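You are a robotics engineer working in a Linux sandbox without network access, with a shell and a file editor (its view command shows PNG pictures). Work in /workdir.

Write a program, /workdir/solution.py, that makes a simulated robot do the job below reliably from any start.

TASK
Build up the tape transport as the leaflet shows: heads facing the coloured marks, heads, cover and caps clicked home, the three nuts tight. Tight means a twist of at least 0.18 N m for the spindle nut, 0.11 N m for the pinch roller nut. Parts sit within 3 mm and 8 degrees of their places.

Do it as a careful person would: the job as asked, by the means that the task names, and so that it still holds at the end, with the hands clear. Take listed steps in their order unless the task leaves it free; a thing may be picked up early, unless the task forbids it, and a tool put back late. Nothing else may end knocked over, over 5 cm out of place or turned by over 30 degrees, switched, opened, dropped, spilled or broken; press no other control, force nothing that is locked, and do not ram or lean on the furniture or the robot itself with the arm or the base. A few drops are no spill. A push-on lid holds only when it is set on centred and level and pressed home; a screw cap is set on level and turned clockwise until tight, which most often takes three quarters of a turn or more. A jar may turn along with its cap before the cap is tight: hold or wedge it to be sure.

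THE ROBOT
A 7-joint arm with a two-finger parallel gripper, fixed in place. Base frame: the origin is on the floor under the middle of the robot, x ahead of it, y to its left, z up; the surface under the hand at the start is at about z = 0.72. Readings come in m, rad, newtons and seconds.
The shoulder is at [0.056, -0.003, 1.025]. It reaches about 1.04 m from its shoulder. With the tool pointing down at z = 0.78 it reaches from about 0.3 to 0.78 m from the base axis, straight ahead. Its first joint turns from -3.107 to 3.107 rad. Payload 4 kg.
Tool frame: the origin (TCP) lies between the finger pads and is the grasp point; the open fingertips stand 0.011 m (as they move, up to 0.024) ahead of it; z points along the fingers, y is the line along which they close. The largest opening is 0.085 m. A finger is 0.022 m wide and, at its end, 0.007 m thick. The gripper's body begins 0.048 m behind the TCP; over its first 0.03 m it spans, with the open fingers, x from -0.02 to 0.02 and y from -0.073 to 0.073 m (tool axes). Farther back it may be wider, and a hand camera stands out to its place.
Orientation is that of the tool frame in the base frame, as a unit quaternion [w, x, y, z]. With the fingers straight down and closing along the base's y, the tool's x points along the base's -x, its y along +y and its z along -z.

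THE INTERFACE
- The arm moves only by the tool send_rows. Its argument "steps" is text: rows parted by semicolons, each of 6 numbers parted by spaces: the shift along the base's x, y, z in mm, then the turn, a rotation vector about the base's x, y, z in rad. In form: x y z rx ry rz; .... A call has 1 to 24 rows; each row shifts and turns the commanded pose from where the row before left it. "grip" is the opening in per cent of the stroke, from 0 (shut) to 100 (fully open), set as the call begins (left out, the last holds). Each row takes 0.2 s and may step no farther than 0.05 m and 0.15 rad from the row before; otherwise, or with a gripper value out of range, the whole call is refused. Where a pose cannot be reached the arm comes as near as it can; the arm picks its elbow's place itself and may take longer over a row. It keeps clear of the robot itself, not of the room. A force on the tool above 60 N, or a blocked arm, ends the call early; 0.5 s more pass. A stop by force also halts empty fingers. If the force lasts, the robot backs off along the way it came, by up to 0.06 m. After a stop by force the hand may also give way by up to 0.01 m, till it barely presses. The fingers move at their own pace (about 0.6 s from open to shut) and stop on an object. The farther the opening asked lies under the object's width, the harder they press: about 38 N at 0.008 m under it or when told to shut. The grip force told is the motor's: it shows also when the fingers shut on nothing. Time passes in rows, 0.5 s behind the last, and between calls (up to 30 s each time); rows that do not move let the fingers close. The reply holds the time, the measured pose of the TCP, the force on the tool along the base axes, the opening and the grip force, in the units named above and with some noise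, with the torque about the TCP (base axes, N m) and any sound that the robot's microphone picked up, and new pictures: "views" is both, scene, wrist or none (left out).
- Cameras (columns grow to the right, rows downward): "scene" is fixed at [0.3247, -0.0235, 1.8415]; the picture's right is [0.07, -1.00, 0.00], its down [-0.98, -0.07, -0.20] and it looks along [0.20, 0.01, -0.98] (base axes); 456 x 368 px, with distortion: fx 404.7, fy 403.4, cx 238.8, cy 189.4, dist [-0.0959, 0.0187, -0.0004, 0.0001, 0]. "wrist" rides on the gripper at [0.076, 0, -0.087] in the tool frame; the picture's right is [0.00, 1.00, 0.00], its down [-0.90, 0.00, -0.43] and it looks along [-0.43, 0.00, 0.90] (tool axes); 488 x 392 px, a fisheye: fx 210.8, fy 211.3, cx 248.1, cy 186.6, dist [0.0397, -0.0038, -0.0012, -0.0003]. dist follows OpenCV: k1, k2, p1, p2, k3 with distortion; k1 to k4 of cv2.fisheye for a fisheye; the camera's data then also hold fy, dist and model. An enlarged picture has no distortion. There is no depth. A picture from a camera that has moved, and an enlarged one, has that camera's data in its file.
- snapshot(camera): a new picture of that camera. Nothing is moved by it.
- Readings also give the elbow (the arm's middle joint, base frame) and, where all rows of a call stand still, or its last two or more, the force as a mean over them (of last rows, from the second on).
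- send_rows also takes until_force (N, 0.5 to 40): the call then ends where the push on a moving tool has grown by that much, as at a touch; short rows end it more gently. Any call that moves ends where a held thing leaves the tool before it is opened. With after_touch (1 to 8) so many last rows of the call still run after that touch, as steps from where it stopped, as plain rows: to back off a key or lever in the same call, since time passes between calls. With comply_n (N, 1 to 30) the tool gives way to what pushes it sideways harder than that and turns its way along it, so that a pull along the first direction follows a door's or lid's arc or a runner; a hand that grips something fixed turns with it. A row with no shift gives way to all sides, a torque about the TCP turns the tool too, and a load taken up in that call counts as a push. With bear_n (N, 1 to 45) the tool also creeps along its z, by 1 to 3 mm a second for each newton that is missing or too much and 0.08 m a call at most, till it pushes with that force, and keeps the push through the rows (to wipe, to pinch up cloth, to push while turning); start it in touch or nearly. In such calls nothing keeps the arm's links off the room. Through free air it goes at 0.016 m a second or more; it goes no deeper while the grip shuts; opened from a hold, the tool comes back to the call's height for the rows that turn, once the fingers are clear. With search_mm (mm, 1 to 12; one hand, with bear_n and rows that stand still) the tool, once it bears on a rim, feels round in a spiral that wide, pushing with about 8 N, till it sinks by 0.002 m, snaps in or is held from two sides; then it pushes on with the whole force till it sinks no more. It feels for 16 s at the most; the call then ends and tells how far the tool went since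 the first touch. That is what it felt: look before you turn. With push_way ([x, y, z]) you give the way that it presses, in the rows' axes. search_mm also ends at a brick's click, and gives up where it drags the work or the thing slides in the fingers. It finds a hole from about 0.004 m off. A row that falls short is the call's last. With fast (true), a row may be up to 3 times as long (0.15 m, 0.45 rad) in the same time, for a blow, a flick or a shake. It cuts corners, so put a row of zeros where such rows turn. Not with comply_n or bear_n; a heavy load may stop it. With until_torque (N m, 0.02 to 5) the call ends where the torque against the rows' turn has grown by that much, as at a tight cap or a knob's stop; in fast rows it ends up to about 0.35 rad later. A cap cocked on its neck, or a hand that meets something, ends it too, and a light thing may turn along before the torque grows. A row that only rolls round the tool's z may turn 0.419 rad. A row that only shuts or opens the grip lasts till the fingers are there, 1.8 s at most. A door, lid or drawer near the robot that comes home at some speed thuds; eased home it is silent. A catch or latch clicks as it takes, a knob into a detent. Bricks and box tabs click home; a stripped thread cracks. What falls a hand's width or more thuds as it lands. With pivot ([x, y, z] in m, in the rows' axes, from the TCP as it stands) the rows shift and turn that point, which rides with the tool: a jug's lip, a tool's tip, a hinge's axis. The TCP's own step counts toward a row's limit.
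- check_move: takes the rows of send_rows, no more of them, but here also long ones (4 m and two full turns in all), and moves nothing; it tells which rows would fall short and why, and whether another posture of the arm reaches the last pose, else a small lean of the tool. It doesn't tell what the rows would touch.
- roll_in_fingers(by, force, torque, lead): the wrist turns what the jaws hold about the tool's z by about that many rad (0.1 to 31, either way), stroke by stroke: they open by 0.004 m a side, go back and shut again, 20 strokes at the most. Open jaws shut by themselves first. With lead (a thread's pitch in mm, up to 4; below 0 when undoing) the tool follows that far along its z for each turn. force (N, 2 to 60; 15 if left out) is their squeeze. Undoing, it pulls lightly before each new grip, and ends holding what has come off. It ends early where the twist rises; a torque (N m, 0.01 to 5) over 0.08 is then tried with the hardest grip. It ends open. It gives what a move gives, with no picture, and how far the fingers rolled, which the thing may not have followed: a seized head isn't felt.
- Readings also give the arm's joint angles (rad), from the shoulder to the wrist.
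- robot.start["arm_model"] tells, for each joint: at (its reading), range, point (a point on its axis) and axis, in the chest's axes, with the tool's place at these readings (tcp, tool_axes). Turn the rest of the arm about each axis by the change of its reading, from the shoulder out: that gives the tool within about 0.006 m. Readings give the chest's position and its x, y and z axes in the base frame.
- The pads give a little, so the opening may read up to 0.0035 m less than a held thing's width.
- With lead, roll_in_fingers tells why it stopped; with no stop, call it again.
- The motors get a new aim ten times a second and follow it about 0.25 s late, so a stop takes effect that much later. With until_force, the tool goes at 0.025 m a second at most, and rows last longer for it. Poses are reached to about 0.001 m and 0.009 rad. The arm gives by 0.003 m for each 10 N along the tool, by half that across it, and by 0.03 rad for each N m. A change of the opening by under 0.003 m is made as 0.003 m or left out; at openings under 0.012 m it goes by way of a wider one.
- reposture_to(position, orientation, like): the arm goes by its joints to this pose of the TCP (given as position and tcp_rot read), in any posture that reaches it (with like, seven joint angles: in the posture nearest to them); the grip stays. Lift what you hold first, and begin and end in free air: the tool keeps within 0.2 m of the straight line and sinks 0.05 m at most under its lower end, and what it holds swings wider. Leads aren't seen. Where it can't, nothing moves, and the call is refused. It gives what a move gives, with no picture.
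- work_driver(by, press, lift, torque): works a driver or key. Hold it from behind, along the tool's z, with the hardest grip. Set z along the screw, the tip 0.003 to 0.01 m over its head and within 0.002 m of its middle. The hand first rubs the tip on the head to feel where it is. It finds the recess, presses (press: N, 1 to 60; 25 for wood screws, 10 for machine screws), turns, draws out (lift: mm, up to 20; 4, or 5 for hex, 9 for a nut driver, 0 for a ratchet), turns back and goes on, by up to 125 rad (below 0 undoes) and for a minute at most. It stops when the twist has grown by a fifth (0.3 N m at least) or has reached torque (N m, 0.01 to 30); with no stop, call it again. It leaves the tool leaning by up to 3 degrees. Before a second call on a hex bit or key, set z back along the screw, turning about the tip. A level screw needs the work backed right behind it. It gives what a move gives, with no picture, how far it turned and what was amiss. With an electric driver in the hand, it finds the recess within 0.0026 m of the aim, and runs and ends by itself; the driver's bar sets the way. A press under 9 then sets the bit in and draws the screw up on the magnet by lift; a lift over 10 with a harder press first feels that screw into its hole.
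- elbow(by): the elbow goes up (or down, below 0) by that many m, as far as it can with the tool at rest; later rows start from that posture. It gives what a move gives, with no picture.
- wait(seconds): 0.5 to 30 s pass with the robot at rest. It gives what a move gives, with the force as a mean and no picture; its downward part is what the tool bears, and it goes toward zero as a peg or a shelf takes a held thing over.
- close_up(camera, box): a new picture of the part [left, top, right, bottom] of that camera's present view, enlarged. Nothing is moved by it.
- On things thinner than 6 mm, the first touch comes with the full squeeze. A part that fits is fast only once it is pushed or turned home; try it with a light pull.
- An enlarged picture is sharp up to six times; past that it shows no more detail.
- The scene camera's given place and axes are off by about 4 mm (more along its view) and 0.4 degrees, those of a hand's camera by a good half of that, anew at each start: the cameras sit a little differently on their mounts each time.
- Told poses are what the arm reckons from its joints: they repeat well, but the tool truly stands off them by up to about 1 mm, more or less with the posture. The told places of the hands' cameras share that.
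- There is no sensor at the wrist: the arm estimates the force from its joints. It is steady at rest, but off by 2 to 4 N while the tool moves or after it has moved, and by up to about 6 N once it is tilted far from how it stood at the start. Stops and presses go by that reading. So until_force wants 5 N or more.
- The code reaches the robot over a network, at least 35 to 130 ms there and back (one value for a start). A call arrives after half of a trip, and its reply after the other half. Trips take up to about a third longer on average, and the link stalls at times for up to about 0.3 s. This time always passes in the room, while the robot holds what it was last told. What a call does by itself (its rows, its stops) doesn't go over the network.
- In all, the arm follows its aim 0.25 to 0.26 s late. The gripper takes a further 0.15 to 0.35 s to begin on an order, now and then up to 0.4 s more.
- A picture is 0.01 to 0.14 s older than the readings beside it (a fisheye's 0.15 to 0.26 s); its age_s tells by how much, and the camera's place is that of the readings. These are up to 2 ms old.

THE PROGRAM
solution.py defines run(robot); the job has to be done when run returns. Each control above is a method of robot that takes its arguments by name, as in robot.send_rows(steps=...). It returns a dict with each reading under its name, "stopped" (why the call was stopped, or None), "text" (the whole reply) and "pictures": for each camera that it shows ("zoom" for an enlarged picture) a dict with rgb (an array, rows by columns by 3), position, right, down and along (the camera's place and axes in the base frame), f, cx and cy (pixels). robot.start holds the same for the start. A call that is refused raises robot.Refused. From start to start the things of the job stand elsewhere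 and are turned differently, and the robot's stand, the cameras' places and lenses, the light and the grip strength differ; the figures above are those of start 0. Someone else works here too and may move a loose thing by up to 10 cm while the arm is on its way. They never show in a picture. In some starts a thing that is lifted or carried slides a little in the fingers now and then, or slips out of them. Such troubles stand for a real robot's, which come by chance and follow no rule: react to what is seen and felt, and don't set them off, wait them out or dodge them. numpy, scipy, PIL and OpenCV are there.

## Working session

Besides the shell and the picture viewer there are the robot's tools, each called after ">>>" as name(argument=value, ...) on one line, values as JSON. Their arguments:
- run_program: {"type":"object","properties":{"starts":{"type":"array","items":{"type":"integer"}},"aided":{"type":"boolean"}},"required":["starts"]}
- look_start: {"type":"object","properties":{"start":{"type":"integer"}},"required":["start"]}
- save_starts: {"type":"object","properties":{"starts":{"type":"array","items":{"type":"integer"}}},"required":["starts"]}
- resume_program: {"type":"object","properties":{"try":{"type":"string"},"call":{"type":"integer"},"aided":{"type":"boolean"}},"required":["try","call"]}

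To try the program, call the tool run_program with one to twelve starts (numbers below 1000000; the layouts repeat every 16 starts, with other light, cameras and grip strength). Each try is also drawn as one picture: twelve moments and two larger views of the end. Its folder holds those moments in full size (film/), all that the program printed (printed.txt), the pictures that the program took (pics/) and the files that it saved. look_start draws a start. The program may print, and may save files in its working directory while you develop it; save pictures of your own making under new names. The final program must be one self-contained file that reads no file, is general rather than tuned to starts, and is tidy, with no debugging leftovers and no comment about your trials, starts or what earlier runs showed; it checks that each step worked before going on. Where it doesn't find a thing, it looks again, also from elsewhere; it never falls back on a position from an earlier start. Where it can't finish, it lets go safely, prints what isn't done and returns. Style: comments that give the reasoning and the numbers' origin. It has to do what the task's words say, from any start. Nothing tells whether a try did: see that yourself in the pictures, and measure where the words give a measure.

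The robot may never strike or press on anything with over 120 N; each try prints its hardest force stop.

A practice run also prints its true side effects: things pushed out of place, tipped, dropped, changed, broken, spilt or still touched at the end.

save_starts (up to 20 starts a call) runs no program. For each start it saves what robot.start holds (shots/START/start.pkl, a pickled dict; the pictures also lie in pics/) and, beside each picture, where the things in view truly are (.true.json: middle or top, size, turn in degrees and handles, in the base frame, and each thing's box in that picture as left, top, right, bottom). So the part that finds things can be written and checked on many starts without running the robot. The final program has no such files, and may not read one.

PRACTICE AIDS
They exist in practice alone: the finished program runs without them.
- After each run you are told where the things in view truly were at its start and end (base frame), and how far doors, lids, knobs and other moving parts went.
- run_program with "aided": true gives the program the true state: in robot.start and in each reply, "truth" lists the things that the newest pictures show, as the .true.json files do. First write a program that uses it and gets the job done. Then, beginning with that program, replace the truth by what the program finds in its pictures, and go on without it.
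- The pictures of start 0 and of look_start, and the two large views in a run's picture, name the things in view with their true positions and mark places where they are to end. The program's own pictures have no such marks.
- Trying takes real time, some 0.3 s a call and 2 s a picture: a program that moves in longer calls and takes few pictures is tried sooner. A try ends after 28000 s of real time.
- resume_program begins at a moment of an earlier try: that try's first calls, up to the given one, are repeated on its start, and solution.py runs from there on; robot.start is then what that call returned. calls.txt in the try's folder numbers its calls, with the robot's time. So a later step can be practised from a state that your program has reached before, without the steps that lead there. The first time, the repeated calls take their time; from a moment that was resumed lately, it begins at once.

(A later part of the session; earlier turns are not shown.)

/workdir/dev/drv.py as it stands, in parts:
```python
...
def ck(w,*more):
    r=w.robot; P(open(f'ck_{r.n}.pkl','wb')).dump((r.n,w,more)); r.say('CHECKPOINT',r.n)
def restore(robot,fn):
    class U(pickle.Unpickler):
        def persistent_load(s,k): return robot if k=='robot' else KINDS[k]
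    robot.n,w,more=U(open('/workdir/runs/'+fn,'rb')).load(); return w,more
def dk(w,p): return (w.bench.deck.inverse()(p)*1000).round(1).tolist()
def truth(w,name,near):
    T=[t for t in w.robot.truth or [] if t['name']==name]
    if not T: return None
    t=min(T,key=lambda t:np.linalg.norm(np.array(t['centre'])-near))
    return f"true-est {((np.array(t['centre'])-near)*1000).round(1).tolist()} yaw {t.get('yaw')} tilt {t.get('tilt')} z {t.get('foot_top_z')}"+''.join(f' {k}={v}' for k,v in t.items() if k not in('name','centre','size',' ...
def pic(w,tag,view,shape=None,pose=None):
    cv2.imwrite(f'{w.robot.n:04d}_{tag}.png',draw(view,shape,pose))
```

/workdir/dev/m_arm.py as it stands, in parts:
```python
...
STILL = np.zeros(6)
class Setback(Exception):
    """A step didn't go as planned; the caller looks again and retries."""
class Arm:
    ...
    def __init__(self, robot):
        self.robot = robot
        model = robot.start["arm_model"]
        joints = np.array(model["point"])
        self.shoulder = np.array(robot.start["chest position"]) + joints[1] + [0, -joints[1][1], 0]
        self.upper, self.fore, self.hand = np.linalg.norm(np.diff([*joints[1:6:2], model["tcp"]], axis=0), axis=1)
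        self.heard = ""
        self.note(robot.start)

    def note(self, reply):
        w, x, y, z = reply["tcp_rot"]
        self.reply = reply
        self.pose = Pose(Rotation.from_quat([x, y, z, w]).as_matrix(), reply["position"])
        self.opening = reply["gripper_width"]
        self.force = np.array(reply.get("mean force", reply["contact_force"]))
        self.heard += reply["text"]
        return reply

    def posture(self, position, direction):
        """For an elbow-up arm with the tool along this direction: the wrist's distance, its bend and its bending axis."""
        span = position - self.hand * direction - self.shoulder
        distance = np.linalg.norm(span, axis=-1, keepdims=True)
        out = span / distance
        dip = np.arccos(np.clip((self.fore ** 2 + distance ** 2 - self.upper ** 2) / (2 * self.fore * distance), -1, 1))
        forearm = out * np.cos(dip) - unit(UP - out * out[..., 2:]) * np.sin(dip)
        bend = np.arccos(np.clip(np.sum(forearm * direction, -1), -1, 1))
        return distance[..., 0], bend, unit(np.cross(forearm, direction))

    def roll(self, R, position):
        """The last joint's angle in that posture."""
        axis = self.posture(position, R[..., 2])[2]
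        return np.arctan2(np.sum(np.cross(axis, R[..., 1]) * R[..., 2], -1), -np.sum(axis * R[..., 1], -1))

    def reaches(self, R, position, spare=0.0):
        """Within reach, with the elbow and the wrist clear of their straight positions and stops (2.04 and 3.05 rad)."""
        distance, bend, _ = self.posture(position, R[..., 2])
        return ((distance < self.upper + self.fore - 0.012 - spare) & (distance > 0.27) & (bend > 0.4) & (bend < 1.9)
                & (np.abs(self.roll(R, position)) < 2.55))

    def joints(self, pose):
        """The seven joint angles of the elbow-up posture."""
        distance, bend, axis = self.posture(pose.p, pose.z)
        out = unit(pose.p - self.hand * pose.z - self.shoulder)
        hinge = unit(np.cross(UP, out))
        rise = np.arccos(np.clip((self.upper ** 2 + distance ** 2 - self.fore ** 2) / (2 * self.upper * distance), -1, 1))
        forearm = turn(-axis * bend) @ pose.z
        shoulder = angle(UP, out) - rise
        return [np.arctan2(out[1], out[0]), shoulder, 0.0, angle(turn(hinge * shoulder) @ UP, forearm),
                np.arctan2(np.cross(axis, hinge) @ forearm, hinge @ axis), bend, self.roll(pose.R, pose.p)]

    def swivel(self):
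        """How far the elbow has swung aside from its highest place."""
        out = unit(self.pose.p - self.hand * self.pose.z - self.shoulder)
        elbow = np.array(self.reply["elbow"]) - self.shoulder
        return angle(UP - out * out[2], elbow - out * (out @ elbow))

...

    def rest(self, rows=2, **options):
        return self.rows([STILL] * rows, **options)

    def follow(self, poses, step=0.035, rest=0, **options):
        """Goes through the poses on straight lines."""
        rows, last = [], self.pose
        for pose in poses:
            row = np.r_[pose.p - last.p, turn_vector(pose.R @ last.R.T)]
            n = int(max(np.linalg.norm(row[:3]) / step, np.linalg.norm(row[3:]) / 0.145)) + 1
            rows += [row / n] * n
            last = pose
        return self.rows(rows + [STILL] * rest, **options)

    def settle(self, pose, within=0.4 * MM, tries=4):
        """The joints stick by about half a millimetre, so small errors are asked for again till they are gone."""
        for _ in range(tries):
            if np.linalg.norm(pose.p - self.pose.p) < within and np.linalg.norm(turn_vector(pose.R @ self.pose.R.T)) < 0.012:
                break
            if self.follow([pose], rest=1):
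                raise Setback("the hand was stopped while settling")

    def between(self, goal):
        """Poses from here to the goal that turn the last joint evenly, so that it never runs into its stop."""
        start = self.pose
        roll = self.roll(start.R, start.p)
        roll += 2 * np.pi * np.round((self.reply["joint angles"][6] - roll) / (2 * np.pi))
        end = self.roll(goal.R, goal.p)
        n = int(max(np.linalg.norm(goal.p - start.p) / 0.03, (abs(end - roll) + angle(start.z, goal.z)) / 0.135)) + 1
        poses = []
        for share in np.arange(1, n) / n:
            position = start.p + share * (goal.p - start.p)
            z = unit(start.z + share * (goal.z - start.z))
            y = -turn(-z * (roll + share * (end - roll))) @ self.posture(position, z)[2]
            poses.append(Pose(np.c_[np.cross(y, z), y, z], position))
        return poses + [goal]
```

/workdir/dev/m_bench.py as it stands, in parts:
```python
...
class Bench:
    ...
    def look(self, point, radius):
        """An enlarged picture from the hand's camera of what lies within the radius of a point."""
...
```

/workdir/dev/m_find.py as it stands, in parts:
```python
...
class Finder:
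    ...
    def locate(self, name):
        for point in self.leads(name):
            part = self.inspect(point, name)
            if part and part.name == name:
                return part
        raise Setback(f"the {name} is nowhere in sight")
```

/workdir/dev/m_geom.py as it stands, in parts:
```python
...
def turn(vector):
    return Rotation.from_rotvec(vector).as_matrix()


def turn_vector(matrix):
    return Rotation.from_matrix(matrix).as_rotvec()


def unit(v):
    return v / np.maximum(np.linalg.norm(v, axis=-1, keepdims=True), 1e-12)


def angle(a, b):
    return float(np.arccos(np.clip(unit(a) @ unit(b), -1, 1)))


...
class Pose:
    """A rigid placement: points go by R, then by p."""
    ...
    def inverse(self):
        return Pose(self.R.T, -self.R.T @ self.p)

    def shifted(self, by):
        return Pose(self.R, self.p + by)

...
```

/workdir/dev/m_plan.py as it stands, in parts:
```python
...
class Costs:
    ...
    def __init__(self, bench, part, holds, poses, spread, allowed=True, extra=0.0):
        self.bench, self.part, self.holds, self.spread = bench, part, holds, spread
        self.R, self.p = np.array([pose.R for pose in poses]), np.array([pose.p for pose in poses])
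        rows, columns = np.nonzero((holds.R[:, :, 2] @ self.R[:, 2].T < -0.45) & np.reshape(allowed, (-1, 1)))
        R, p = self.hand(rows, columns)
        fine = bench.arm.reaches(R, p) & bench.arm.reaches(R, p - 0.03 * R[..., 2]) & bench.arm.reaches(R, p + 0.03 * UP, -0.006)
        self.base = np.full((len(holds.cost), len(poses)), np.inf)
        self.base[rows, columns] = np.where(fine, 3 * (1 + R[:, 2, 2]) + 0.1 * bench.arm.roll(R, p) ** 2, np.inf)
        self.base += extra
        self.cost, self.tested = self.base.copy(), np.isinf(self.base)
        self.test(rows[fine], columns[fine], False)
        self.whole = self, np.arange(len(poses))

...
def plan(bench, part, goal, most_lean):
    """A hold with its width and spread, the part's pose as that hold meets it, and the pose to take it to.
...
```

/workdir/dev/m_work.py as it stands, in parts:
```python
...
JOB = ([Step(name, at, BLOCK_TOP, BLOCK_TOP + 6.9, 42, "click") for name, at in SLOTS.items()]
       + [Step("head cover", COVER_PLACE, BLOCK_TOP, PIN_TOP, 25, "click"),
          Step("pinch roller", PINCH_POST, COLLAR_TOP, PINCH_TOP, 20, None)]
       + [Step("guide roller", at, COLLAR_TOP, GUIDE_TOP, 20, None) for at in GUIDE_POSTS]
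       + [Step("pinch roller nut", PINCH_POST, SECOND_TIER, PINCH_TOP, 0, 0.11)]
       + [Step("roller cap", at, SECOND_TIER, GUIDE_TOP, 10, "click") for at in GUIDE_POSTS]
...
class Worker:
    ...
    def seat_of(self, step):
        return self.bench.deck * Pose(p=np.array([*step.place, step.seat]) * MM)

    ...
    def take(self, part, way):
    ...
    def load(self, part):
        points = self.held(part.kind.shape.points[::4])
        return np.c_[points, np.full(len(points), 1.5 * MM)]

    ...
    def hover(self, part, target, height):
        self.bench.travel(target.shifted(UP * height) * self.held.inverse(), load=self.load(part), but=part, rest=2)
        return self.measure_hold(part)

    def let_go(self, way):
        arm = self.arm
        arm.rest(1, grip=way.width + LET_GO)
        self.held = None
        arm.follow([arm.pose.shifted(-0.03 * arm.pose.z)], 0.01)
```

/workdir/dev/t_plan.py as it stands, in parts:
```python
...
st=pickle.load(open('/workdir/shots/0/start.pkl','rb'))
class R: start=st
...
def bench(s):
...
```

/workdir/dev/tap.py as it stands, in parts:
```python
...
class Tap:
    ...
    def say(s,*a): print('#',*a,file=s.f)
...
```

>>> run_program(starts=[0], aided=true)

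```text
start 0: the program ran to its end; ended at 178 s after 92 calls; force stops 0; side effects: none; picture: runs/013_start0/film.png
truly, at the start (base frame, m): reel table middle [0.648, 0.327, 0.74], turned 32.0 degrees; guide roller middle [0.678, -0.303, 0.74], turned -179.0 degrees; reel table middle [0.596, 0.435, 0.736], turned -166.0 degrees; guide roller middle [0.816, -0.245, 0.74], turned -68.0 degrees; pinch roller middle [0.646, -0.252, 0.74], turned -8.0 degrees; erase head middle [0.67, -0.162, 0.741], turned -79.0 degrees; record head middle [0.498, -0.351, 0.729], turned -98.0 degrees; play head middle [0.809, -0.046, 0.741], turned -101.0 degrees; head cover middle [0.742, 0.408, 0.745], turned -109.0 degrees; spindle nut middle [0.543, 0.248, 0.738], turned 127.0 degrees; roller cap middle [0.505, -0.151, 0.738], turned 51.0 degrees; spindle nut middle [0.422, 0.38, 0.727], turned -29.0 degrees; roller cap middle [0.43, -0.213, 0.726], turned 91.0 degrees; pinch roller nut middle [0.53, -0.311, 0.738], turned 88.0 degrees; red synthesiser plug middle [0.541, -0.364, 0.727], turned -90.0 degrees; red synthesiser plug middle [0.541, -0.406, 0.727], turned -90.0 degrees
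truly, at the end (base frame, m): reel table middle [0.648, 0.327, 0.74], turned 32.0 degrees; guide roller middle [0.678, -0.303, 0.74], turned -179.0 degrees; reel table middle [0.596, 0.435, 0.736], turned -166.0 degrees; guide roller middle [0.816, -0.245, 0.74], turned -68.0 degrees; pinch roller middle [0.646, -0.252, 0.74], turned -8.0 degrees; erase head middle [0.567, 0.092, 0.787], turned -91.0 degrees; record head middle [0.498, -0.351, 0.729], turned -98.0 degrees; play head middle [0.809, -0.046, 0.741], turned -101.0 degrees; head cover middle [0.742, 0.408, 0.745], turned -109.0 degrees; spindle nut middle [0.543, 0.248, 0.738], turned 127.0 degrees; spindle nut middle [0.422, 0.38, 0.727], turned -29.0 degrees; pinch roller nut middle [0.53, -0.311, 0.738], turned 88.0 degrees; tape transport middle [0.623, 0.04, 0.767], turned -90.0 degrees; brown work board middle [0.663, 0.04, 0.731], turned -90.0 degrees; tape transport leaflet middle [0.936, 0.04, 0.853], turned -90.0 degrees; red synthesiser plug middle [0.541, -0.364, 0.727], turned -90.0 degrees
```

```bash
cd /workdir/runs/013_start0; ls; sed -n '44,$p' log.txt | cut -c1-330
```

```text
0059_held.png
0078_held.png
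0092_done.png
calls.txt
ck_44.pkl
ck_78.pkl
film
film.png
log.txt
pics
printed.txt
solution.py
44 [26s cpu0.0] close_up {'camera': 'wrist', 'box': [95, 60, 304, 288]}
# CHECKPOINT 44
# [('head cover', np.float64(0.42)), ('reel table', np.float64(0.5)), ('pinch roller', np.float64(0.64)), ('guide roller', np.float64(0.62)), ('guide roller', np.float64(0.65)), ('reel table', np.float64(0.41)), ('pinch roller nut', np.float64(0.73)), ('spindle nut', np.float64(0.58)), ('spindle nut', np.float64(0.61)), ('roller
45 [63s cpu37.5] send_rows {'grip': 70.59, 'n': 22, 'd': [-164.36, -534.77, -128.71, -0.03, 0.27, -0.77]} -> [0.6243, -0.1425, 0.8322] F[2.2, 1.5, -1.0] w0.06 g0.1 j=[-0.2, 0.7, 0.1, 1.6, -0.1, 0.6, 0.9] 
46 [70s cpu0.0] close_up {'camera': 'wrist', 'box': [225, 117, 319, 211]}
47 [70s cpu0.0] send_rows {'grip': 70.59, 'n': 6, 'd': [-76.51, -56.21, 4.58, -0.08, 0.02, 0.25]} -> [0.5482, -0.1987, 0.837] F[2.7, 0.4, 0.2] w0.06 g0.0 j=[-0.5, 0.6, -0.1, 1.8, -0.0, 0.5, 1.2] 
48 [70s cpu0.0] close_up {'camera': 'wrist', 'box': [238, 33, 337, 118]}
49 [71s cpu0.0] send_rows {'grip': 70.59, 'n': 7, 'd': [40.62, -41.63, -6.37, 0.1, -0.03, -0.51]} -> [0.5886, -0.2405, 0.83] F[2.1, 1.4, -1.1] w0.06 g0.0 j=[-0.4, 0.7, 0.1, 1.6, -0.2, 0.6, 0.9] 
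50 [71s cpu0.0] close_up {'camera': 'wrist', 'box': [121, 46, 223, 145]}
# erase head [47.2, -202.3, -30.7] 0.599778642402954 true-est [0.1, 0.8, -0.7] yaw -79.0 tilt 90 z [0.732, 0.75]
# plan 0.023 False 7.194935109068147 [-0.0005 -0.0232  0.011 ] [-1.21  1.21  1.21]
51 [74s cpu2.7] send_rows {'grip': 41.18, 'n': 8, 'd': [77.81, 77.88, -35.09, 0.12, 0.24, -0.32]} -> [0.6664, -0.1623, 0.7954] F[1.5, -0.9, -1.0] w0.0352 g0.0 j=[-0.2, 1.0, 0.2, 1.1, -0.2, 1.1, 0.3] 
52 [75s cpu0.0] close_up {'camera': 'wrist', 'box': [207, 150, 291, 235]}
53 [76s cpu0.0] send_rows {'until_force': 9, 'n': 7, 'd': [0.15, 0.02, -30.55, -0.0, -0.0, -0.0]} -> [0.6664, -0.1632, 0.7641] F[1.3, -1.9, 1.1] w0.0352 g0.1 j=[-0.2, 1.0, 0.2, 1.1, -0.2, 1.0, 0.4] 
54 [76s cpu0.0] send_rows {'n': 2, 'd': [0.15, 0.92, 0.75, 0.0, -0.0, -0.0]} -> [0.6668, -0.1614, 0.7656] F[1.4, -1.2, 0.1] w0.0352 g0.0 j=[-0.2, 1.0, 0.2, 1.1, -0.2, 1.0, 0.3] 
55 [76s cpu0.0] send_rows {'n': 2, 'd': [-0.25, -0.88, -0.75, 0.0, -0.0, -0.0]} -> [0.6667, -0.1625, 0.7645] F[1.2, -1.2, 0.4] w0.0352 g0.0 j=[-0.2, 1.0, 0.2, 1.1, -0.2, 1.0, 0.3] 
56 [77s cpu0.0] send_rows {'grip': 0.0, 'n': 1, 'd': [0.0, 0.0, 0.0, 0.0, 0.0, 0.0]} -> [0.6669, -0.1624, 0.7649] F[1.7, -1.1, 1.3] w0.0228 g38.1 j=[-0.2, 1.0, 0.2, 1.1, -0.2, 1.0, 0.3] 
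57 [77s cpu0.0] send_rows {'n': 4, 'd': [0.0, 0.0, 30.0, 0.0, 0.0, 0.0]} -> [0.6662, -0.1627, 0.7948] F[1.4, 0.5, -0.5] w0.0228 g37.8 j=[-0.1, 1.0, 0.3, 1.1, -0.3, 1.1, 0.4] 
58 [78s cpu0.0] send_rows {'n': 11, 'd': [-42.15, 201.48, 21.71, 0.0, 0.0, 0.32]} -> [0.6248, 0.0387, 0.8159] F[1.0, 0.5, -0.6] w0.0228 g37.3 j=[0.2, 0.8, 0.2, 1.4, -0.2, 1.0, 0.3] 
59 [79s cpu0.0] close_up {'camera': 'wrist', 'box': [179, 144, 318, 280]}
# held 0.7038290040330788 [-1.3  0.2  1.1] [ 0.009 -0.009 -0.004] true-est [1.4, -0.1, 0.5] yaw -123.0 tilt 90 z [0.783, 0.801]
60 [80s cpu0.0] send_rows {'until_force': 6, 'n': 3, 'd': [0.17, 0.72, -11.29, -0.01, -0.01, -0.01]} -> [0.6252, 0.0399, 0.8051] F[1.3, 1.5, 0.7] w0.0228 g37.7 j=[0.2, 0.8, 0.2, 1.4, -0.2, 0.9, 0.3] 
61 [80s cpu0.0] send_rows {'grip': 35.29, 'n': 1, 'd': [0.0, 0.0, 0.0, 0.0, 0.0, 0.0]} -> [0.6251, 0.0398, 0.8051] F[1.0, 1.5, 0.0] w0.0304 g0.1 j=[0.2, 0.8, 0.2, 1.4, -0.2, 0.9, 0.3] 
62 [81s cpu0.0] send_rows {'n': 3, 'd': [-0.44, 0.13, 30.0, 0.0, 0.0, 0.0]} -> [0.6245, 0.0395, 0.8349] F[1.2, 0.7, -0.3] w0.0304 g0.0 j=[0.2, 0.8, 0.2, 1.4, -0.2, 1.0, 0.3] 
63 [81s cpu0.0] send_rows {'grip': 70.59, 'n': 6, 'd': [-85.45, 17.74, 49.16, 0.0, 0.02, 0.27]} -> [0.5388, 0.0574, 0.884] F[1.0, -0.7, 0.4] w0.0604 g0.0 j=[0.2, 0.6, 0.1, 1.6, -0.1, 0.9, 0.5] 
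64 [82s cpu0.0] close_up {'camera': 'wrist', 'box': [263, 57, 362, 154]}
65 [82s cpu0.0] send_rows {'grip': 70.59, 'n': 10, 'd': [-20.26, -87.96, -7.74, -0.04, -0.27, 0.53]} -> [0.5188, -0.0308, 0.876] F[2.4, 1.4, -0.7] w0.0604 g0.1 j=[-0.1, 0.4, -0.1, 2.0, -0.0, 0.5, 1.2] 
66 [83s cpu0.0] close_up {'camera': 'wrist', 'box': [237, 31, 337, 116]}
67 [83s cpu0.0] send_rows {'grip': 70.59, 'n': 7, 'd': [52.22, -26.55, -5.58, 0.11, -0.0, -0.51]} -> [0.5713, -0.0573, 0.8708] F[2.0, 0.9, 1.1] w0.0604 g0.0 j=[-0.1, 0.5, 0.1, 1.8, -0.2, 0.5, 0.8] 
68 [84s cpu0.0] close_up {'camera': 'wrist', 'box': [122, 50, 222, 149]}
# erase head [4.9, -0.2, 9.4] 0.6059482829135032 true-est [0.1, 0.5, -0.9] yaw -111.0 tilt 90 z [0.772, 0.79]
# plan 0.023 True 4.7190378358408145 [-0.0005 -0.0142  0.0296] [-1.93 -1.93 -0.52]
69 [86s cpu1.7] send_rows {'grip': 41.18, 'n': 24, 'd': [5.17, 43.87, -24.78, 1.43, -0.2, -2.38]} -> [0.5764, -0.013, 0.8457] F[2.0, 0.8, -0.3] w0.0356 g0.1 j=[-0.8, 0.9, -1.0, 2.2, -1.0, -0.5, -0.9] 
70 [87s cpu0.0] send_rows {'grip': 41.18, 'n': 11, 'd': [4.87, 41.29, -34.97, 0.6, -0.26, -0.44]} -> [0.5815, 0.0283, 0.8109] F[3.8, 2.1, -0.3] w0.0356 g0.0 j=[-0.9, 1.6, -1.2, 2.4, -0.2, -1.2, -1.6] 
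71 [88s cpu0.0] elbow {'by': 0.3} -> [0.5814, 0.0284, 0.8108] F[2.4, 1.7, -1.2] w0.0356 g0.1 j=[-0.3, 1.0, -0.2, 2.4, 0.3, -1.2, -2.8] out of reach, approached as far as the arm can: row 1
72 [88s cpu0.0] close_up {'camera': 'wrist', 'box': [206, 152, 289, 235]}
73 [89s cpu0.0] send_rows {'until_force': 9, 'n': 6, 'd': [25.04, 6.12, -15.19, 0.0, -0.0, -0.0]} -> [0.6069, 0.0343, 0.7957] F[2.0, 2.3, 1.2] w0.0356 g0.0 j=[-0.4, 1.1, -0.4, 2.3, 0.2, -1.1, -2.7] 
74 [89s cpu0.0] send_rows {'grip': 0.0, 'n': 1, 'd': [0.0, 0.0, 0.0, 0.0, 0.0, 0.0]} -> [0.6068, 0.0343, 0.7958] F[2.2, 2.3, 1.2] w0.0228 g38.3 j=[-0.4, 1.1, -0.4, 2.3, 0.2, -1.1, -2.7] 
75 [90s cpu0.0] send_rows {'n': 4, 'd': [0.0, 0.0, 30.0, 0.0, 0.0, 0.0]} -> [0.6068, 0.0342, 0.8262] F[4.3, 2.2, -0.9] w0.0228 g38.0 j=[-0.5, 1.0, -0.5, 2.4, 0.2, -1.1, -2.7] 
76 [90s cpu0.1] send_rows {'n': 24, 'd': [-23.44, 25.17, 9.35, -1.53, -0.36, 2.08]} -> [0.5833, 0.0599, 0.835] F[3.1, 0.8, 1.0] w0.0228 g37.3 j=[-0.4, 0.7, -0.3, 2.0, 2.0, -0.4, -2.1] 
77 [93s cpu0.0] send_rows {'n': 19, 'd': [-16.74, 17.98, -13.89, -0.32, -0.4, 1.57]} -> [0.5675, 0.0768, 0.8209] F[1.3, 0.8, 1.2] w0.0228 g37.4 j=[-0.3, 0.8, -0.3, 1.6, 2.7, -0.9, -1.1] 
78 [96s cpu0.0] close_up {'camera': 'wrist', 'box': [180, 145, 317, 278]}
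# held 0.7810136401835054 [-0.6 -0.2  0.1] [ 0.001 -0.029 -0.007] true-est [0.6, 0.4, -0.7] yaw -91.0 tilt 0 z [0.784, 0.813]
# CHECKPOINT 78
79 [96s cpu0.0] send_rows {'n': 2, 'd': [-0.75, 0.4, -2.13, 0.03, 0.0, -0.0]} -> [0.5664, 0.0774, 0.8196] F[1.0, 0.5, 1.5] w0.0228 g38.1 j=[-0.3, 0.8, -0.3, 1.6, 2.7, -0.9, -1.1] 
80 [97s cpu0.0] send_rows {'n': 2, 'd': [0.35, -0.2, -0.83, 0.0, 0.0, 0.0]} -> [0.5675, 0.0778, 0.818] F[0.7, 0.3, 2.4] w0.0228 g37.8 j=[-0.3, 0.8, -0.3, 1.6, 2.7, -0.9, -1.1] 
81 [98s cpu0.0] send_rows {'n': 2, 'd': [-0.75, -0.6, 0.77, -0.0, -0.0, 0.0]} -> [0.5664, 0.0774, 0.8192] F[1.5, -0.3, 1.6] w0.0228 g37.4 j=[-0.3, 0.8, -0.3, 1.6, 2.7, -0.9, -1.1] 
82 [98s cpu0.0] send_rows {'n': 2, 'd': [0.35, -0.2, -0.43, 0.0, 0.0, 0.0]} -> [0.5667, 0.0765, 0.818] F[1.8, 0.2, 1.3] w0.0228 g38.2 j=[-0.3, 0.8, -0.3, 1.6, 2.7, -0.9, -1.1] 
83 [99s cpu0.0] send_rows {'until_force': 7, 'n': 4, 'd': [0.05, 0.7, -10.23, -0.0, -0.0, 0.0]} -> [0.5666, 0.0771, 0.8159] F[2.8, 0.4, 3.0] w0.0228 g37.6 j=[-0.3, 0.8, -0.3, 1.6, 2.7, -0.9, -1.1] stopped in row 4: the force on the tool changed by as much as was asked; the commanded pose now lies on the row's line, as far along 
# off seat [-0.2 -0.1  6.1] [2.8 0.4 3. ]
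84 [101s cpu0.0] send_rows {'bear_n': 10, 'push_way': [0, 0, -1], 'n': 8, 'd': [0.0, 0.0, 0.0, 0.0, 0.0, 0.0]} -> [0.5664, 0.0764, 0.8151] F[1.3, -0.5, 10.0] w0.0228 g37.9 j=[-0.3, 0.8, -0.3, 1.6, 2.7, -0.9, -1.1] 
# off seat [-0.4 -0.8  5.3] [ 1.55 -0.33  9.12]
85 [103s cpu0.0] send_rows {'bear_n': 15, 'push_way': [0, 0, -1], 'n': 8, 'd': [0.0, 0.0, 0.0, 0.0, 0.0, 0.0]} -> [0.5666, 0.0765, 0.813] F[0.3, -1.6, 14.2] w0.0228 g37.4 j=[-0.3, 0.8, -0.3, 1.6, 2.7, -0.9, -1.1] 
# off seat [-0.2 -0.7  3.2] [ 0.61 -0.89 13.36]
86 [105s cpu0.0] send_rows {'bear_n': 20, 'push_way': [0, 0, -1], 'n': 8, 'd': [0.0, 0.0, 0.0, 0.0, 0.0, 0.0]} -> [0.5663, 0.0765, 0.8096] F[-1.8, -1.4, 20.4] w0.0228 g37.8 j=[-0.3, 0.9, -0.3, 1.6, 2.7, -0.9, -1.1] heard: snap
# off seat [-0.5 -0.7 -0.2] [-1.23 -1.44 17.94]
87 [106s cpu0.0] send_rows {'bear_n': 25, 'push_way': [0, 0, -1], 'n': 8, 'd': [0.0, 0.0, 0.0, 0.0, 0.0, 0.0]} -> [0.5665, 0.0769, 0.8086] F[-4.0, -2.3, 25.6] w0.0232 g37.5 j=[-0.3, 0.9, -0.3, 1.6, 2.7, -0.9, -1.1] 
# off seat [-0.3 -0.3 -1.2] [-3.29 -2.   23.9 ]
88 [108s cpu0.0] send_rows {'bear_n': 30, 'push_way': [0, 0, -1], 'n': 8, 'd': [0.0, 0.0, 0.0, 0.0, 0.0, 0.0]} -> [0.5666, 0.077, 0.806] F[-5.5, -2.8, 29.3] w0.0232 g38.0 j=[-0.3, 0.9, -0.3, 1.6, 2.7, -0.9, -1.1] 
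# off seat [-0.2 -0.2 -3.8] [-5.16 -2.5  28.2 ]
89 [110s cpu0.0] send_rows {'n': 3, 'd': [0.0, 0.0, 4.0, 0.0, 0.0, 0.0]} -> [0.5665, 0.0771, 0.8061] F[-3.0, -1.6, 22.2] w0.0232 g38.1 j=[-0.3, 0.9, -0.3, 1.6, 2.7, -0.8, -1.1] 
# off seat [-0.3 -0.1 -3.7] [-2.99 -1.81 21.79]
90 [111s cpu0.0] send_rows {'grip': 35.29, 'n': 1, 'd': [0.0, 0.0, 0.0, 0.0, 0.0, 0.0]} -> [0.5664, 0.0771, 0.8059] F[1.7, 0.0, 2.4] w0.0296 g0.0 j=[-0.3, 0.9, -0.3, 1.6, 2.7, -0.8, -1.1] 
91 [113s cpu0.0] send_rows {'n': 4, 'd': [-0.11, -16.1, 25.31, 0.0, 0.0, 0.0]} -> [0.5671, 0.0606, 0.8221] F[1.2, 1.2, 0.5] w0.0296 g0.1 j=[-0.3, 0.8, -0.2, 1.6, 2.7, -0.9, -1.1] 
92 [113s cpu0.0] close_up {'camera': 'wrist', 'box': [196, 139, 301, 245]}
# true-est [0.3, 0.2, -1.0] yaw -91.0 tilt 0 z [0.773, 0.802]
```

```bash
cd /workdir/dev; python - <<'E'
s=open('m_arm.py').read()
s=s.replace('''        self.heard = ""
        self.note(robot.start)
''','''        self.heard = ""
        self.note(robot.start)
''')
s=s.replace('''        self.opening = reply["gripper_width"]
''','''        self.aim = self.pose      # the commanded pose, from which rows count, as far as it is known
        self.opening = reply["gripper_width"]
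''')
old=s[s.index("    def posture(self"):s.index("    def swivel(self")]
new='''    def posture(self, position, direction):
        """For an elbow-up arm with the tool along this direction: the wrist's distance, its twist, its bend and its bending axis."""
        span = position - self.hand * direction - self.shoulder
        distance = np.linalg.norm(span, axis=-1, keepdims=True)
        out = span / distance
        dip = np.arccos(np.clip((self.fore ** 2 + distance ** 2 - self.upper ** 2) / (2 * self.fore * distance), -1, 1))
        forearm = out * np.cos(dip) - unit(UP - out * out[..., 2:]) * np.sin(dip)
        axis, hinge = unit(np.cross(forearm, direction)), np.cross(UP, out)
        twist = np.arctan2(np.sum(np.cross(axis, hinge) * forearm, -1), np.sum(axis * hinge, -1))
        return distance[..., 0], twist, np.arccos(np.clip(np.sum(forearm * direction, -1), -1, 1)), axis

    def roll(self, R, position):
        """The last joint's angle in that posture."""
        axis = self.posture(position, R[..., 2])[3]
        return np.arctan2(np.sum(np.cross(axis, R[..., 1]) * R[..., 2], -1), -np.sum(axis * R[..., 1], -1))

    def reaches(self, R, position, spare=0.0):
        """Within reach, with the elbow and the wrist clear of their straight positions and stops (2.04 and 3.05 rad)."""
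        distance, twist, bend, _ = self.posture(position, R[..., 2])
        return ((distance < self.upper + self.fore - 0.012 - spare) & (distance > 0.27) & (bend > 0.4) & (bend < 1.9)
                & (np.abs(twist) < 1.6) & (np.abs(self.roll(R, position)) < 2.55))

    def joints(self, pose):
        """The seven joint angles of the elbow-up posture."""
        distance, twist, bend, axis = self.posture(pose.p, pose.z)
        out = unit(pose.p - self.hand * pose.z - self.shoulder)
        rise = np.arccos(np.clip((self.upper ** 2 + distance ** 2 - self.fore ** 2) / (2 * self.upper * distance), -1, 1))
        shoulder = angle(UP, out) - rise
        return [np.arctan2(out[1], out[0]), shoulder, 0.0, angle(UP, turn(-axis * bend) @ pose.z) - shoulder,
                twist, bend, self.roll(pose.R, pose.p)]

'''
s=s.replace(old,new)
old=s[s.index("    def rest(self"):s.index("    def between(self")]
new='''    def rest(self, rows=2, **options):
        return self.follow([], rest=rows, **options)

    def follow(self, poses, step=0.035, rest=0, **options):
        """Goes through the poses on straight lines."""
        rows, last = [], self.aim
        for pose in poses:
            row = np.r_[pose.p - last.p, turn_vector(pose.R @ last.R.T)]
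            n = int(max(np.linalg.norm(row[:3]) / step, np.linalg.norm(row[3:]) / 0.145)) + 1
            rows += [row / n] * n
            last = pose
        stopped = self.rows(rows + [STILL] * rest, **options)
        # Sticking joints leave the tool half a millimetre off, now this way and now that; only what lasts is made up for.
        if not stopped and "bear_n" not in options and np.linalg.norm(last.p - self.pose.p) < 1.5 * MM:
            self.aim = Pose(self.pose.R, last.p + 0.35 * (self.pose.p - last.p))
        return stopped

    def settle(self, pose, within=0.7 * MM, tries=3):
        for _ in range(tries):
            if np.linalg.norm(pose.p - self.pose.p) < within and np.linalg.norm(turn_vector(pose.R @ self.pose.R.T)) < 0.012:
                break
            if self.follow([pose], rest=2):
                raise Setback("the hand was stopped while settling")

'''
s=s.replace(old,new)
s=s.replace('''            y = -turn(-z * (roll + share * (end - roll))) @ self.posture(position, z)[2]
''','''            # A wrist that comes near to straight may flip over, so it is kept bent.
            for _ in range(20):
                if self.posture(position, z)[2] < 0.38:
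                    z = turn(0.02 * unit(np.cross(UP, position))) @ z
            y = -turn(-z * (roll + share * (end - roll))) @ self.posture(position, z)[3]
''')
open('m_arm.py','w').write(s)
s=open('m_plan.py').read()
s=s.replace("""        self.base[rows, columns] = np.where(fine, 3 * (1 + R[:, 2, 2]) + 0.1 * bench.arm.roll(R, p) ** 2, np.inf)
""","""        strain = 0.1 * bench.arm.roll(R, p) ** 2 + 0.2 * bench.arm.posture(p, R[..., 2])[1] ** 2
        self.base[rows, columns] = np.where(fine, 3 * (1 + R[:, 2, 2]) + strain, np.inf)
""")
open('m_plan.py','w').write(s)
E
export OMP_NUM_THREADS=1 OPENBLAS_NUM_THREADS=1;(timeout 500 python t_plan.py 0 > /tmp/a0 2>&1 & timeout 500 python t_plan.py 1 > /tmp/a1 2>&1; wait); cat /tmp/a0 /tmp/a1 | sed -E 's/ [a-z]+:[0-2]\([0-9,]+\)//g'
python - <<'E'
import pickle; st=pickle.load(open('/workdir/shots/0/start.pkl','rb')); print(st['arm_model']['range']); print(st['text'])
E
```

```text
1 9s eh:14(10*w23)5(60w23,30) rh:12(11w23)5(60w23,30) ph:9(20w23)5(60w23,30) pr:10(35)1(7,10) sn:5(7)1(0,0)
10 10s eh:8(5w23)5(60w23,30) rh:6(55w23,35) ph:8(0w23)5(60w23,30) hc:5(45)0(0,0) gr:14(32)1(21,10) rt:7(24)1(0,0)
14 7s eh:6(55w23,35) rh:8(0w23)5(60w23,30) ph:10(1w29)5(60w23,30) hc:8(24*,20) rt:6(23)1(0,0) sn:4(10)1(0,0)
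8 5s eh:9(5w23)5(60w23,30) rh:8(5w23)5(60w23,30) ph:8(10w23)5(60w23,30) prn:5(10)1(0,0)
19 6s eh:8(0w23)5(60w23,30) rh:1(1w23,0) ph:8(0w23)5(60w23,30) rt:7(18)1(0,0) sn:4(5)1(0,0)
22 4s eh:9(4w29)5(60w23,30) rh:8(5w23)5(60w23,30) ph:8(0w23)5(60w23,30)
28 8s eh:7(1w23)5(60w23,30) rh:6(50w23,40) ph:49(5w29)58(20*w29)8(0w23)5(60w23,30) hc:10(53)1(5,5) prn:4(5)1(0,0) rt:7(19)0(17,0)
31 4s eh:10(10w29)5(60w23,30) rh:11(33w29)5(60w23,30) ph:9(5w23)5(60w23,30) hc:4(33)0(0,0)
0 4s rh:9(0w29)5(60w23,30) ph:8(6w23)5(60w23,30)
11 5s eh:7(0w23)5(60w23,30) rh:8(5w23)5(60w23,30) ph:6(55w23,35) hc:5(10*,10) sn:4(6)1(0,0)
7 4s eh:8(1w23)5(60w23,30) rh:8(10w23)5(60w23,30) ph:8(0w23)5(60w23,30) hc:6(9*,0)
18 8s eh:8(0w23)5(60w23,30) rh:8(4w23)5(60w23,30) ph:6(61w23,30) prn:4(5)1(0,0) rt:12(28*)1(0,0)
20 7s eh:8(0w23)5(60w23,30) rh:6(55w23,35) ph:8(0w23)5(60w23,30) rt:6(29)1(0,0) rt:6(34)1(0,0)
25 4s eh:8(1w23)5(60w23,30) rh:8(0w23)5(60w23,30) ph:8(0w23)5(60w23,30)
29 5s eh:8(0w23)5(60w23,30) rh:8(0w23)5(60w23,30) ph:8(0w23)5(60w23,30) gr:6(4)1(0,0)
[[-3.05433, 3.05433], [-2.19911, 2.19911], [-3.05433, 3.05433], [0.03491, 2.53073], [-3.05433, 3.05433], [-2.04204, 2.04204], [-3.05433, 3.05433]]
time: 0.0
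position: [0.326, -0.3244, 1.0835]
tcp_rot: [0.0, 0.0, 1.0, 0.0]
contact_force: [0.0, 0.0, 0.0]
wrist_torque: [0.0, 0.0, 0.0]
gripper_width: 0.0852
grasp_force: 0.0
joint angles: [-0.887, 0.258, 0.002, 1.436, 0.0, 1.449, -2.253]
elbow: [0.124, -0.0869, 1.4319]
chest position: [0.0, -0.0001, 1.0249]
chest axes: [[1.0, -0.0004, 0.0], [0.0004, 1.0, 0.0], [0.0, 0.0, 1.0]]
```

```bash
cd /workdir/runs/013_start0; python - <<'E'
import cv2,glob,numpy as np
cv2.imwrite('/workdir/v/a.png',np.hstack([cv2.resize(cv2.imread(f),(480,480)) for f in sorted(glob.glob('0*.png'))]))
E
```

```text
(no output)
```

View /workdir/v/a.png

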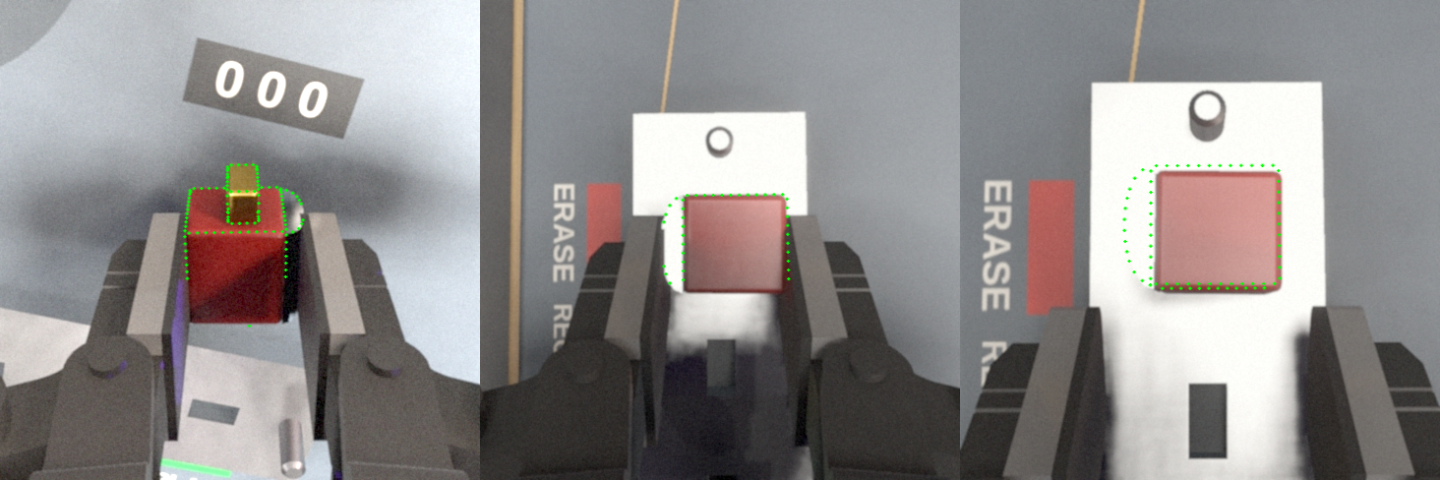

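```bash
cd /workdir/dev; cat >> drv.py <<'E'
def fetch(w,step):
    r,b,arm=w.robot,w.bench,w.arm; goal=w.seat_of(step)
    while True:
        part=w.finder.locate(step.name); r.say('=====',step.name,dk(w,part.middle),round(part.score,2),truth(w,step.name,part.middle))
        way=plan(b,part,goal,np.radians(step.most_lean)); r.say('plan',way.width,way.final,round(way.cost,1),way.hold.p.round(4),turn_vector(way.hold.R).round(2))
        w.take(part,way); h0=w.held
        view,ev=w.hover(part,way.target,(step.entry-step.seat+5)*MM if way.final else .012)
        r.say('held',round(ev,2),((w.held(part.kind.middle)-h0(part.kind.middle))*1000).round(1),turn_vector(w.held.R@h0.R.T).round(3),truth(w,step.name,arm.pose(w.held(part.kind.middle))))
        pic(w,'held',view,part.kind.shape,view.tool*w.held)
        if way.final: return part,way
        arm.follow([way.target.shifted(-UP*.001)*w.held.inverse()],.004,until_force=6)
        w.let_go(way); part.pose=way.target
E
cat > ../solution.py <<'E'
import sys; sys.path.insert(0,'/workdir/dev')
from drv import *
def run(robot):
    r=Tap(robot); w,_=restore(r,'013_start0/ck_44.pkl'); b=w.bench; arm=w.arm; arm.note(robot.start)
    for k,step in enumerate(JOB[:8]):
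        part,way=fetch(w,step); ck(w,k,part,way)
        seat=way.target*w.held.inverse()
        arm.settle(seat.shifted(UP*(step.entry-step.seat+3)*MM))
        arm.follow([seat.shifted(-UP*.002)],.003,until_force=7)
        def rep(): r.say('off seat',((arm.pose.p-seat.p)*1000).round(1),arm.force)
        rep()
        if step.fastening=='click':
            for n in (10,14,18,22,26):
                arm.heard=''; arm.rest(8,bear_n=n,push_way=[0,0,-1]); rep()
                if 'heard' in arm.heard: break
        elif step.fastening:
            ck(w,k,part,way)
            for _ in range(3):
                o=arm.note(r.roll_in_fingers(by=31,lead=1.0,torque=.15)); rep()
            break
        w.let_go(way); v=b.look(way.target.p,.04); pic(w,'done',v,part.kind.shape,way.target); r.say(truth(w,step.name,way.target(part.kind.middle)))
        part.pose,part.fitted=way.target,True
E
```

```text
(no output)
```

>>> resume_program(try="013_start0", call=44, aided=true)

```text
start 0: the program crashed; ended at 784 s after 458 calls; force stops 0; side effects: none; picture: runs/014_start0/film.png
truly, at the start (base frame, m): reel table middle [0.648, 0.327, 0.74], turned 32.0 degrees; guide roller middle [0.678, -0.303, 0.74], turned -179.0 degrees; reel table middle [0.596, 0.435, 0.736], turned -166.0 degrees; guide roller middle [0.816, -0.245, 0.74], turned -68.0 degrees; pinch roller middle [0.646, -0.252, 0.74], turned -8.0 degrees; erase head middle [0.67, -0.162, 0.741], turned -79.0 degrees; record head middle [0.498, -0.351, 0.729], turned -98.0 degrees; play head middle [0.809, -0.046, 0.741], turned -101.0 degrees; head cover middle [0.742, 0.408, 0.745], turned -109.0 degrees; spindle nut middle [0.543, 0.248, 0.738], turned 127.0 degrees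; roller cap middle [0.505, -0.151, 0.738], turned 51.0 degrees; spindle nut middle [0.422, 0.38, 0.727], turned -29.0 degrees; roller cap middle [0.43, -0.213, 0.726], turned 91.0 degrees; pinch roller nut middle [0.53, -0.311, 0.738], turned 88.0 degrees; red synthesiser plug middle [0.541, -0.364, 0.727], turned -90.0 degrees; red synthesiser plug middle [0.541, -0.406, 0.727], turned -90.0 degrees
truly, at the end (base frame, m): reel table middle [0.648, 0.327, 0.74], turned 32.0 degrees; guide roller middle [0.587, -0.087, 0.784], turned -154.0 degrees; reel table middle [0.596, 0.435, 0.736], turned -166.0 degrees; guide roller middle [0.573, 0.164, 0.784], turned -37.0 degrees; pinch roller middle [0.549, -0.03, 0.784], turned 42.0 degrees; head cover middle [0.568, 0.062, 0.796], turned -90.0 degrees; spindle nut middle [0.543, 0.248, 0.738], turned 127.0 degrees; roller cap middle [0.505, -0.151, 0.738], turned 51.0 degrees; spindle nut middle [0.422, 0.38, 0.727], turned -29.0 degrees; roller cap middle [0.43, -0.213, 0.726], turned 91.0 degrees; pinch roller nut middle [0.539, -0.256, 0.738], turned 92.0 degrees; red synthesiser plug middle [0.541, -0.364, 0.727], turned -89.0 degrees; red synthesiser plug middle [0.541, -0.406, 0.727], turned -90.0 degrees; blue synthesiser plug middle [0.541, -0.448, 0.727], turned -90.0 degrees; red synthesiser lead middle [0.679, -0.384, 0.723]; blue synthesiser plug middle [0.541, -0.49, 0.727], turned -90.0 degrees
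Traceback (most recent call last):
  File "solution.py", line 6, in run
    part,way=fetch(w,step); ck(w,k,part,way)
             ~~~~~^^^^^^^^
  File "/workdir/dev/drv.py", line 31, in fetch
    w.take(part,way); h0=w.held
    ~~~~~~^^^^^^^^^^
  File "/workdir/dev/m_work.py", line 43, in take
    grasp = grasp.shifted(self.confirm(part))
                          ~~~~~~~~~~~~^^^^^^
  File "/workdir/dev/m_work.py", line 35, in confirm
    raise Setback(f"the {part.name} isn't where it was")
m_arm.Setback: the pinch roller nut isn't where it was
```

```bash
cd /workdir/runs/014_start0; grep -E "^#|heard|out of reach|elbow" log.txt | sed -E 's/ j=\[[^]]*\]//; s/^([0-9]+) \[[^]]*\] send_rows.*heard/\1 heard/' | cut -c1-170; tail -3 log.txt | cut -c1-200
```

```text
# ===== erase head [47.4, -202.2, -31.1] 0.56 true-est [-0.0, 0.7, -0.3] yaw -79.0 tilt 90 z [0.732, 0.75]
# plan 0.023 False 7.8 [-0.0005 -0.0232  0.011 ] [-1.21  1.21  1.21]
58 [15s cpu0.0] elbow {'by': 0.3} -> [0.6276, 0.0435, 0.8165] F[1.5, -0.3, 0.4] w0.0228 g38.0 out of reach, approached as far as the arm can: row 1
# held 0.72 [-0.9 -0.2  0.4] [-0.013 -0.036  0.008] true-est [-0.7, -2.0, 0.4] yaw -39.0 tilt 90 z [0.784, 0.802]
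# ===== erase head [3.1, -2.1, 8.9] 0.45 true-est [0.9, 0.5, -0.3] yaw -131.0 tilt 90 z [0.772, 0.79]
# plan 0.023 True 6.1 [-0.0005 -0.0172  0.0268] [-1.82  1.82  0.66]
82 [40s cpu0.0] elbow {'by': 0.3} -> [0.6278, 0.0797, 0.8163] F[3.7, -0.9, -2.1] w0.0356 g0.0 out of reach, approached as far as the arm can: row 1
# held 0.72 [-1.   0.1  0. ] [ 0.013 -0.001  0.004] true-est [0.8, -1.3, -1.3] yaw -93.0 tilt 2 z [0.785, 0.814]
# CHECKPOINT 92
# off seat [-0.2  0.7  5.6] [1.7 0.9 3.1]
# off seat [0.  0.7 5.3] [-1.5   1.09  8.91]
# off seat [0.  0.5 3.3] [-2.91  0.45 12.48]
99 heard: snap
# off seat [-0.3  0.6 -0.2] [-4.24  0.26 15.92]
# true-est [0.3, 0.2, -1.0] yaw -91.0 tilt 0 z [0.773, 0.802]
# ===== record head [-125.1, -390.6, -42.6] 0.62 true-est [0.8, -0.3, -0.9] yaw -98.0 tilt 90 z [0.72, 0.738]
# plan 0.029 False 9.4 [-0.     -0.0208  0.0075] [0.   2.22 2.22]
110 [71s cpu0.0] elbow {'by': 0.3} -> [0.4993, -0.3505, 0.7809] F[1.7, -0.9, -0.4] w0.0408 g0.0 out of reach, approached as far as the arm can: row 1
# held 0.68 [-0.   0.   0.2] [ 0.009 -0.012 -0.011] true-est [-0.3, -0.5, -1.0] yaw -37.0 tilt 92 z [0.781, 0.801]
# ===== record head [3.3, -0.3, 9.4] 0.46 true-est [0.7, 0.7, -0.8] yaw -118.0 tilt 90 z [0.772, 0.79]
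# plan 0.023 True 5.0 [-0.0005 -0.0142  0.0296] [-1.93  1.93  0.52]
132 [94s cpu0.0] elbow {'by': 0.3} -> [0.6381, -0.0067, 0.81] F[2.4, 1.0, 1.7] w0.0348 g0.0 out of reach, approached as far as the arm can: row 1
140 [105s cpu0.0] elbow {'by': 0.3} -> [0.5685, 0.0464, 0.8225] F[1.2, 0.1, -0.1] w0.0228 g37.9 out of reach, approached as far as the arm can: row 1
# held 0.63 [-0.5 -0.2  0.4] [-0.01   0.045 -0.   ] true-est [0.2, -0.1, -0.4] yaw -90.0 tilt 1 z [0.785, 0.814]
# CHECKPOINT 141
# off seat [0.1 0.  5.9] [ 1.1 -0.2  2.5]
# off seat [0.1 0.2 5.5] [-0.61 -0.9   8.85]
# off seat [-0.1  0.   3.6] [-1.04 -0.99 12.3 ]
146 heard: snap
# off seat [-0.   0.1  0.3] [-1.23 -0.19 16.23]
# true-est [0.4, 0.2, -0.0] yaw -91.0 tilt 1 z [0.773, 0.802]
# ===== play head [185.7, -85.3, -32.1] 0.57 true-est [0.4, 0.1, 0.7] yaw -101.0 tilt 90 z [0.732, 0.75]
# plan 0.023 False 7.9 [-0.0005 -0.0219  0.0071] [-1.08 -1.08 -1.29]
# held 0.71 [-1.  -0.4  0.5] [-0.003  0.008  0.005] true-est [0.8, -1.2, 1.5] yaw -134.0 tilt 90 z [0.785, 0.803]
# ===== play head [4.6, -1.9, 8.4] 0.62 true-est [0.3, 0.3, 0.2] yaw -120.0 tilt 90 z [0.772, 0.79]
# plan 0.023 True 5.4 [-0.0005 -0.0142  0.0296] [-1.93  1.93  0.52]
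217 [203s cpu0.0] elbow {'by': 0.3} -> [0.64, -0.0081, 0.8088] F[0.4, -0.1, 2.0] w0.0348 g0.0 out of reach, approached as far as the arm can: row 1
226 [211s cpu0.0] elbow {'by': 0.3} -> [0.5666, 0.0163, 0.8215] F[1.1, 0.9, 1.1] w0.0228 g37.6 out of reach, approached as far as the arm can: row 1
# held 0.59 [-0.3 -0.1  0.2] [-0.011  0.026  0.002] true-est [0.2, -0.9, -0.6] yaw -90.0 tilt 0 z [0.784, 0.814]
# CHECKPOINT 227
# off seat [-0.   0.7  4.9] [ 1.1  0.5 -0.5]
# off seat [0.2 0.6 4.3] [-1.81  0.19  9.03]
# off seat [0.1 0.6 3.5] [-3.02 -0.08 13.16]
232 heard: snap
# off seat [ 0.3  0.6 -0.1] [-3.73  0.75 15.86]
# true-est [0.5, -0.8, -0.0] yaw -91.0 tilt 1 z [0.773, 0.802]
# ===== head cover [117.9, 369.0, -26.4] 0.51 true-est [0.3, -0.4, -1.0] yaw -109.0 tilt 14 z [0.72, 0.77]
# plan 0.038 True 1.0 [ 0.     -0.0046  0.0408] [-2.08 -2.08 -0.27]
310 [290s cpu0.0] elbow {'by': 0.3} -> [0.5666, 0.057, 0.8406] F[1.0, 1.8, -0.1] w0.038 g37.1 out of reach, approached as far as the arm can: row 1
# held 0.66 [-0.2 -0.3  0.2] [-0.011 -0.029 -0.003] true-est [0.6, 0.7, -0.9] yaw -90.0 tilt 1 z [0.798, 0.828]
# CHECKPOINT 311
# off seat [-0.1  0.1  2.8] [0.4 1.3 2.2]
# off seat [0.  0.1 2.6] [-1.51  0.99  8.9 ]
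# off seat [0.  0.1 2.6] [-2.77  0.78 13.26]
# off seat [0.1 0.1 2.5] [-4.03  0.57 17.52]
# off seat [0.1 0.1 2.5] [-5.1   0.36 21.29]
# off seat [ 0.1 -0.   2.3] [-6.24  0.11 25.22]
# true-est [0.9, 0.3, 1.0] yaw -90.0 tilt 0 z [0.781, 0.81]
# ===== pinch roller [24.0, -291.9, -32.6] 0.73 true-est [-0.4, 0.3, 0.2] yaw -8.0 tilt 0 z [0.732, 0.748]
# plan 0.034 True 0.8 [0.004  0.     0.0279] [0.   3.14 0.  ]
# held 0.76 [-1.2 -0.2  0.7] [ 0.001 -0.033  0.   ] true-est [1.3, -0.5, 0.7] yaw 40.0 tilt 0 z [0.807, 0.823]
# CHECKPOINT 338
# off seat [-0.5  0.  22.6] [ 1.2  0.8 -0.1]
# true-est [0.1, 0.2, 0.2] yaw 42.0 tilt 0 z [0.776, 0.792]
# ===== guide roller [193.8, -284.7, -31.9] 0.67 true-est [-0.2, 0.5, -0.5] yaw -68.0 tilt 0 z [0.732, 0.748]
# plan 0.025 True 1.3 [0.006  0.     0.0303] [-0.   -2.88 -0.  ]
# held 0.59 [-0.2 -0.1 -0.2] [0.005 0.014 0.001] true-est [0.8, 0.1, -1.1] yaw -45.0 tilt 1 z [0.805, 0.822]
# CHECKPOINT 403
# off seat [ 0.4  0.5 23.1] [ 1.5  1.3 -0.8]
# true-est [-0.3, 0.3, 0.0] yaw -37.0 tilt 0 z [0.776, 0.792]
# ===== guide roller [55.5, -343.1, -31.5] 0.58 true-est [0.2, 0.6, -1.0] yaw -179.0 tilt 0 z [0.732, 0.748]
# plan 0.025 True 0.5 [0.     0.     0.0291] [0.   3.14 0.  ]
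# held 0.63 [-0.2 -0.3  0.1] [-0.006  0.011  0.   ] true-est [0.2, -0.2, -1.2] yaw -154.0 tilt 0 z [0.803, 0.82]
# CHECKPOINT 446
# off seat [0.4 0.3 1. ] [0.4 0.  5.7]
# true-est [0.2, -0.7, 0.0] yaw -154.0 tilt 0 z [0.776, 0.792]
# ===== pinch roller nut [-92.1, -351.3, -33.5] 0.81 true-est [-0.2, 0.5, -0.9] yaw 88.0 tilt 0 z [0.732, 0.745]
# plan 0.023 True 0.7 [0.     0.     0.0287] [0.   3.14 0.  ]
# plan 0.023 True 0.7 [0.     0.     0.0287] [0.   3.14 0.  ]
501 [446s cpu0.9] send_rows {'grip': 41.18, 'n': 15, 'd': [19.8, 6.53, -38.89, 0.26, 0.17, -1.3]} -> [0.5303, -0.311, 0.7913] F[2.1, 0.1, 0.0] w0.0356 g0.1 j=[-0.5, 0.9, 0.2, 1.4, -0.2, 0.9, 0.2] 
502 [447s cpu0.0] close_up {'camera': 'wrist', 'box': [216, 164, 282, 230]}
```

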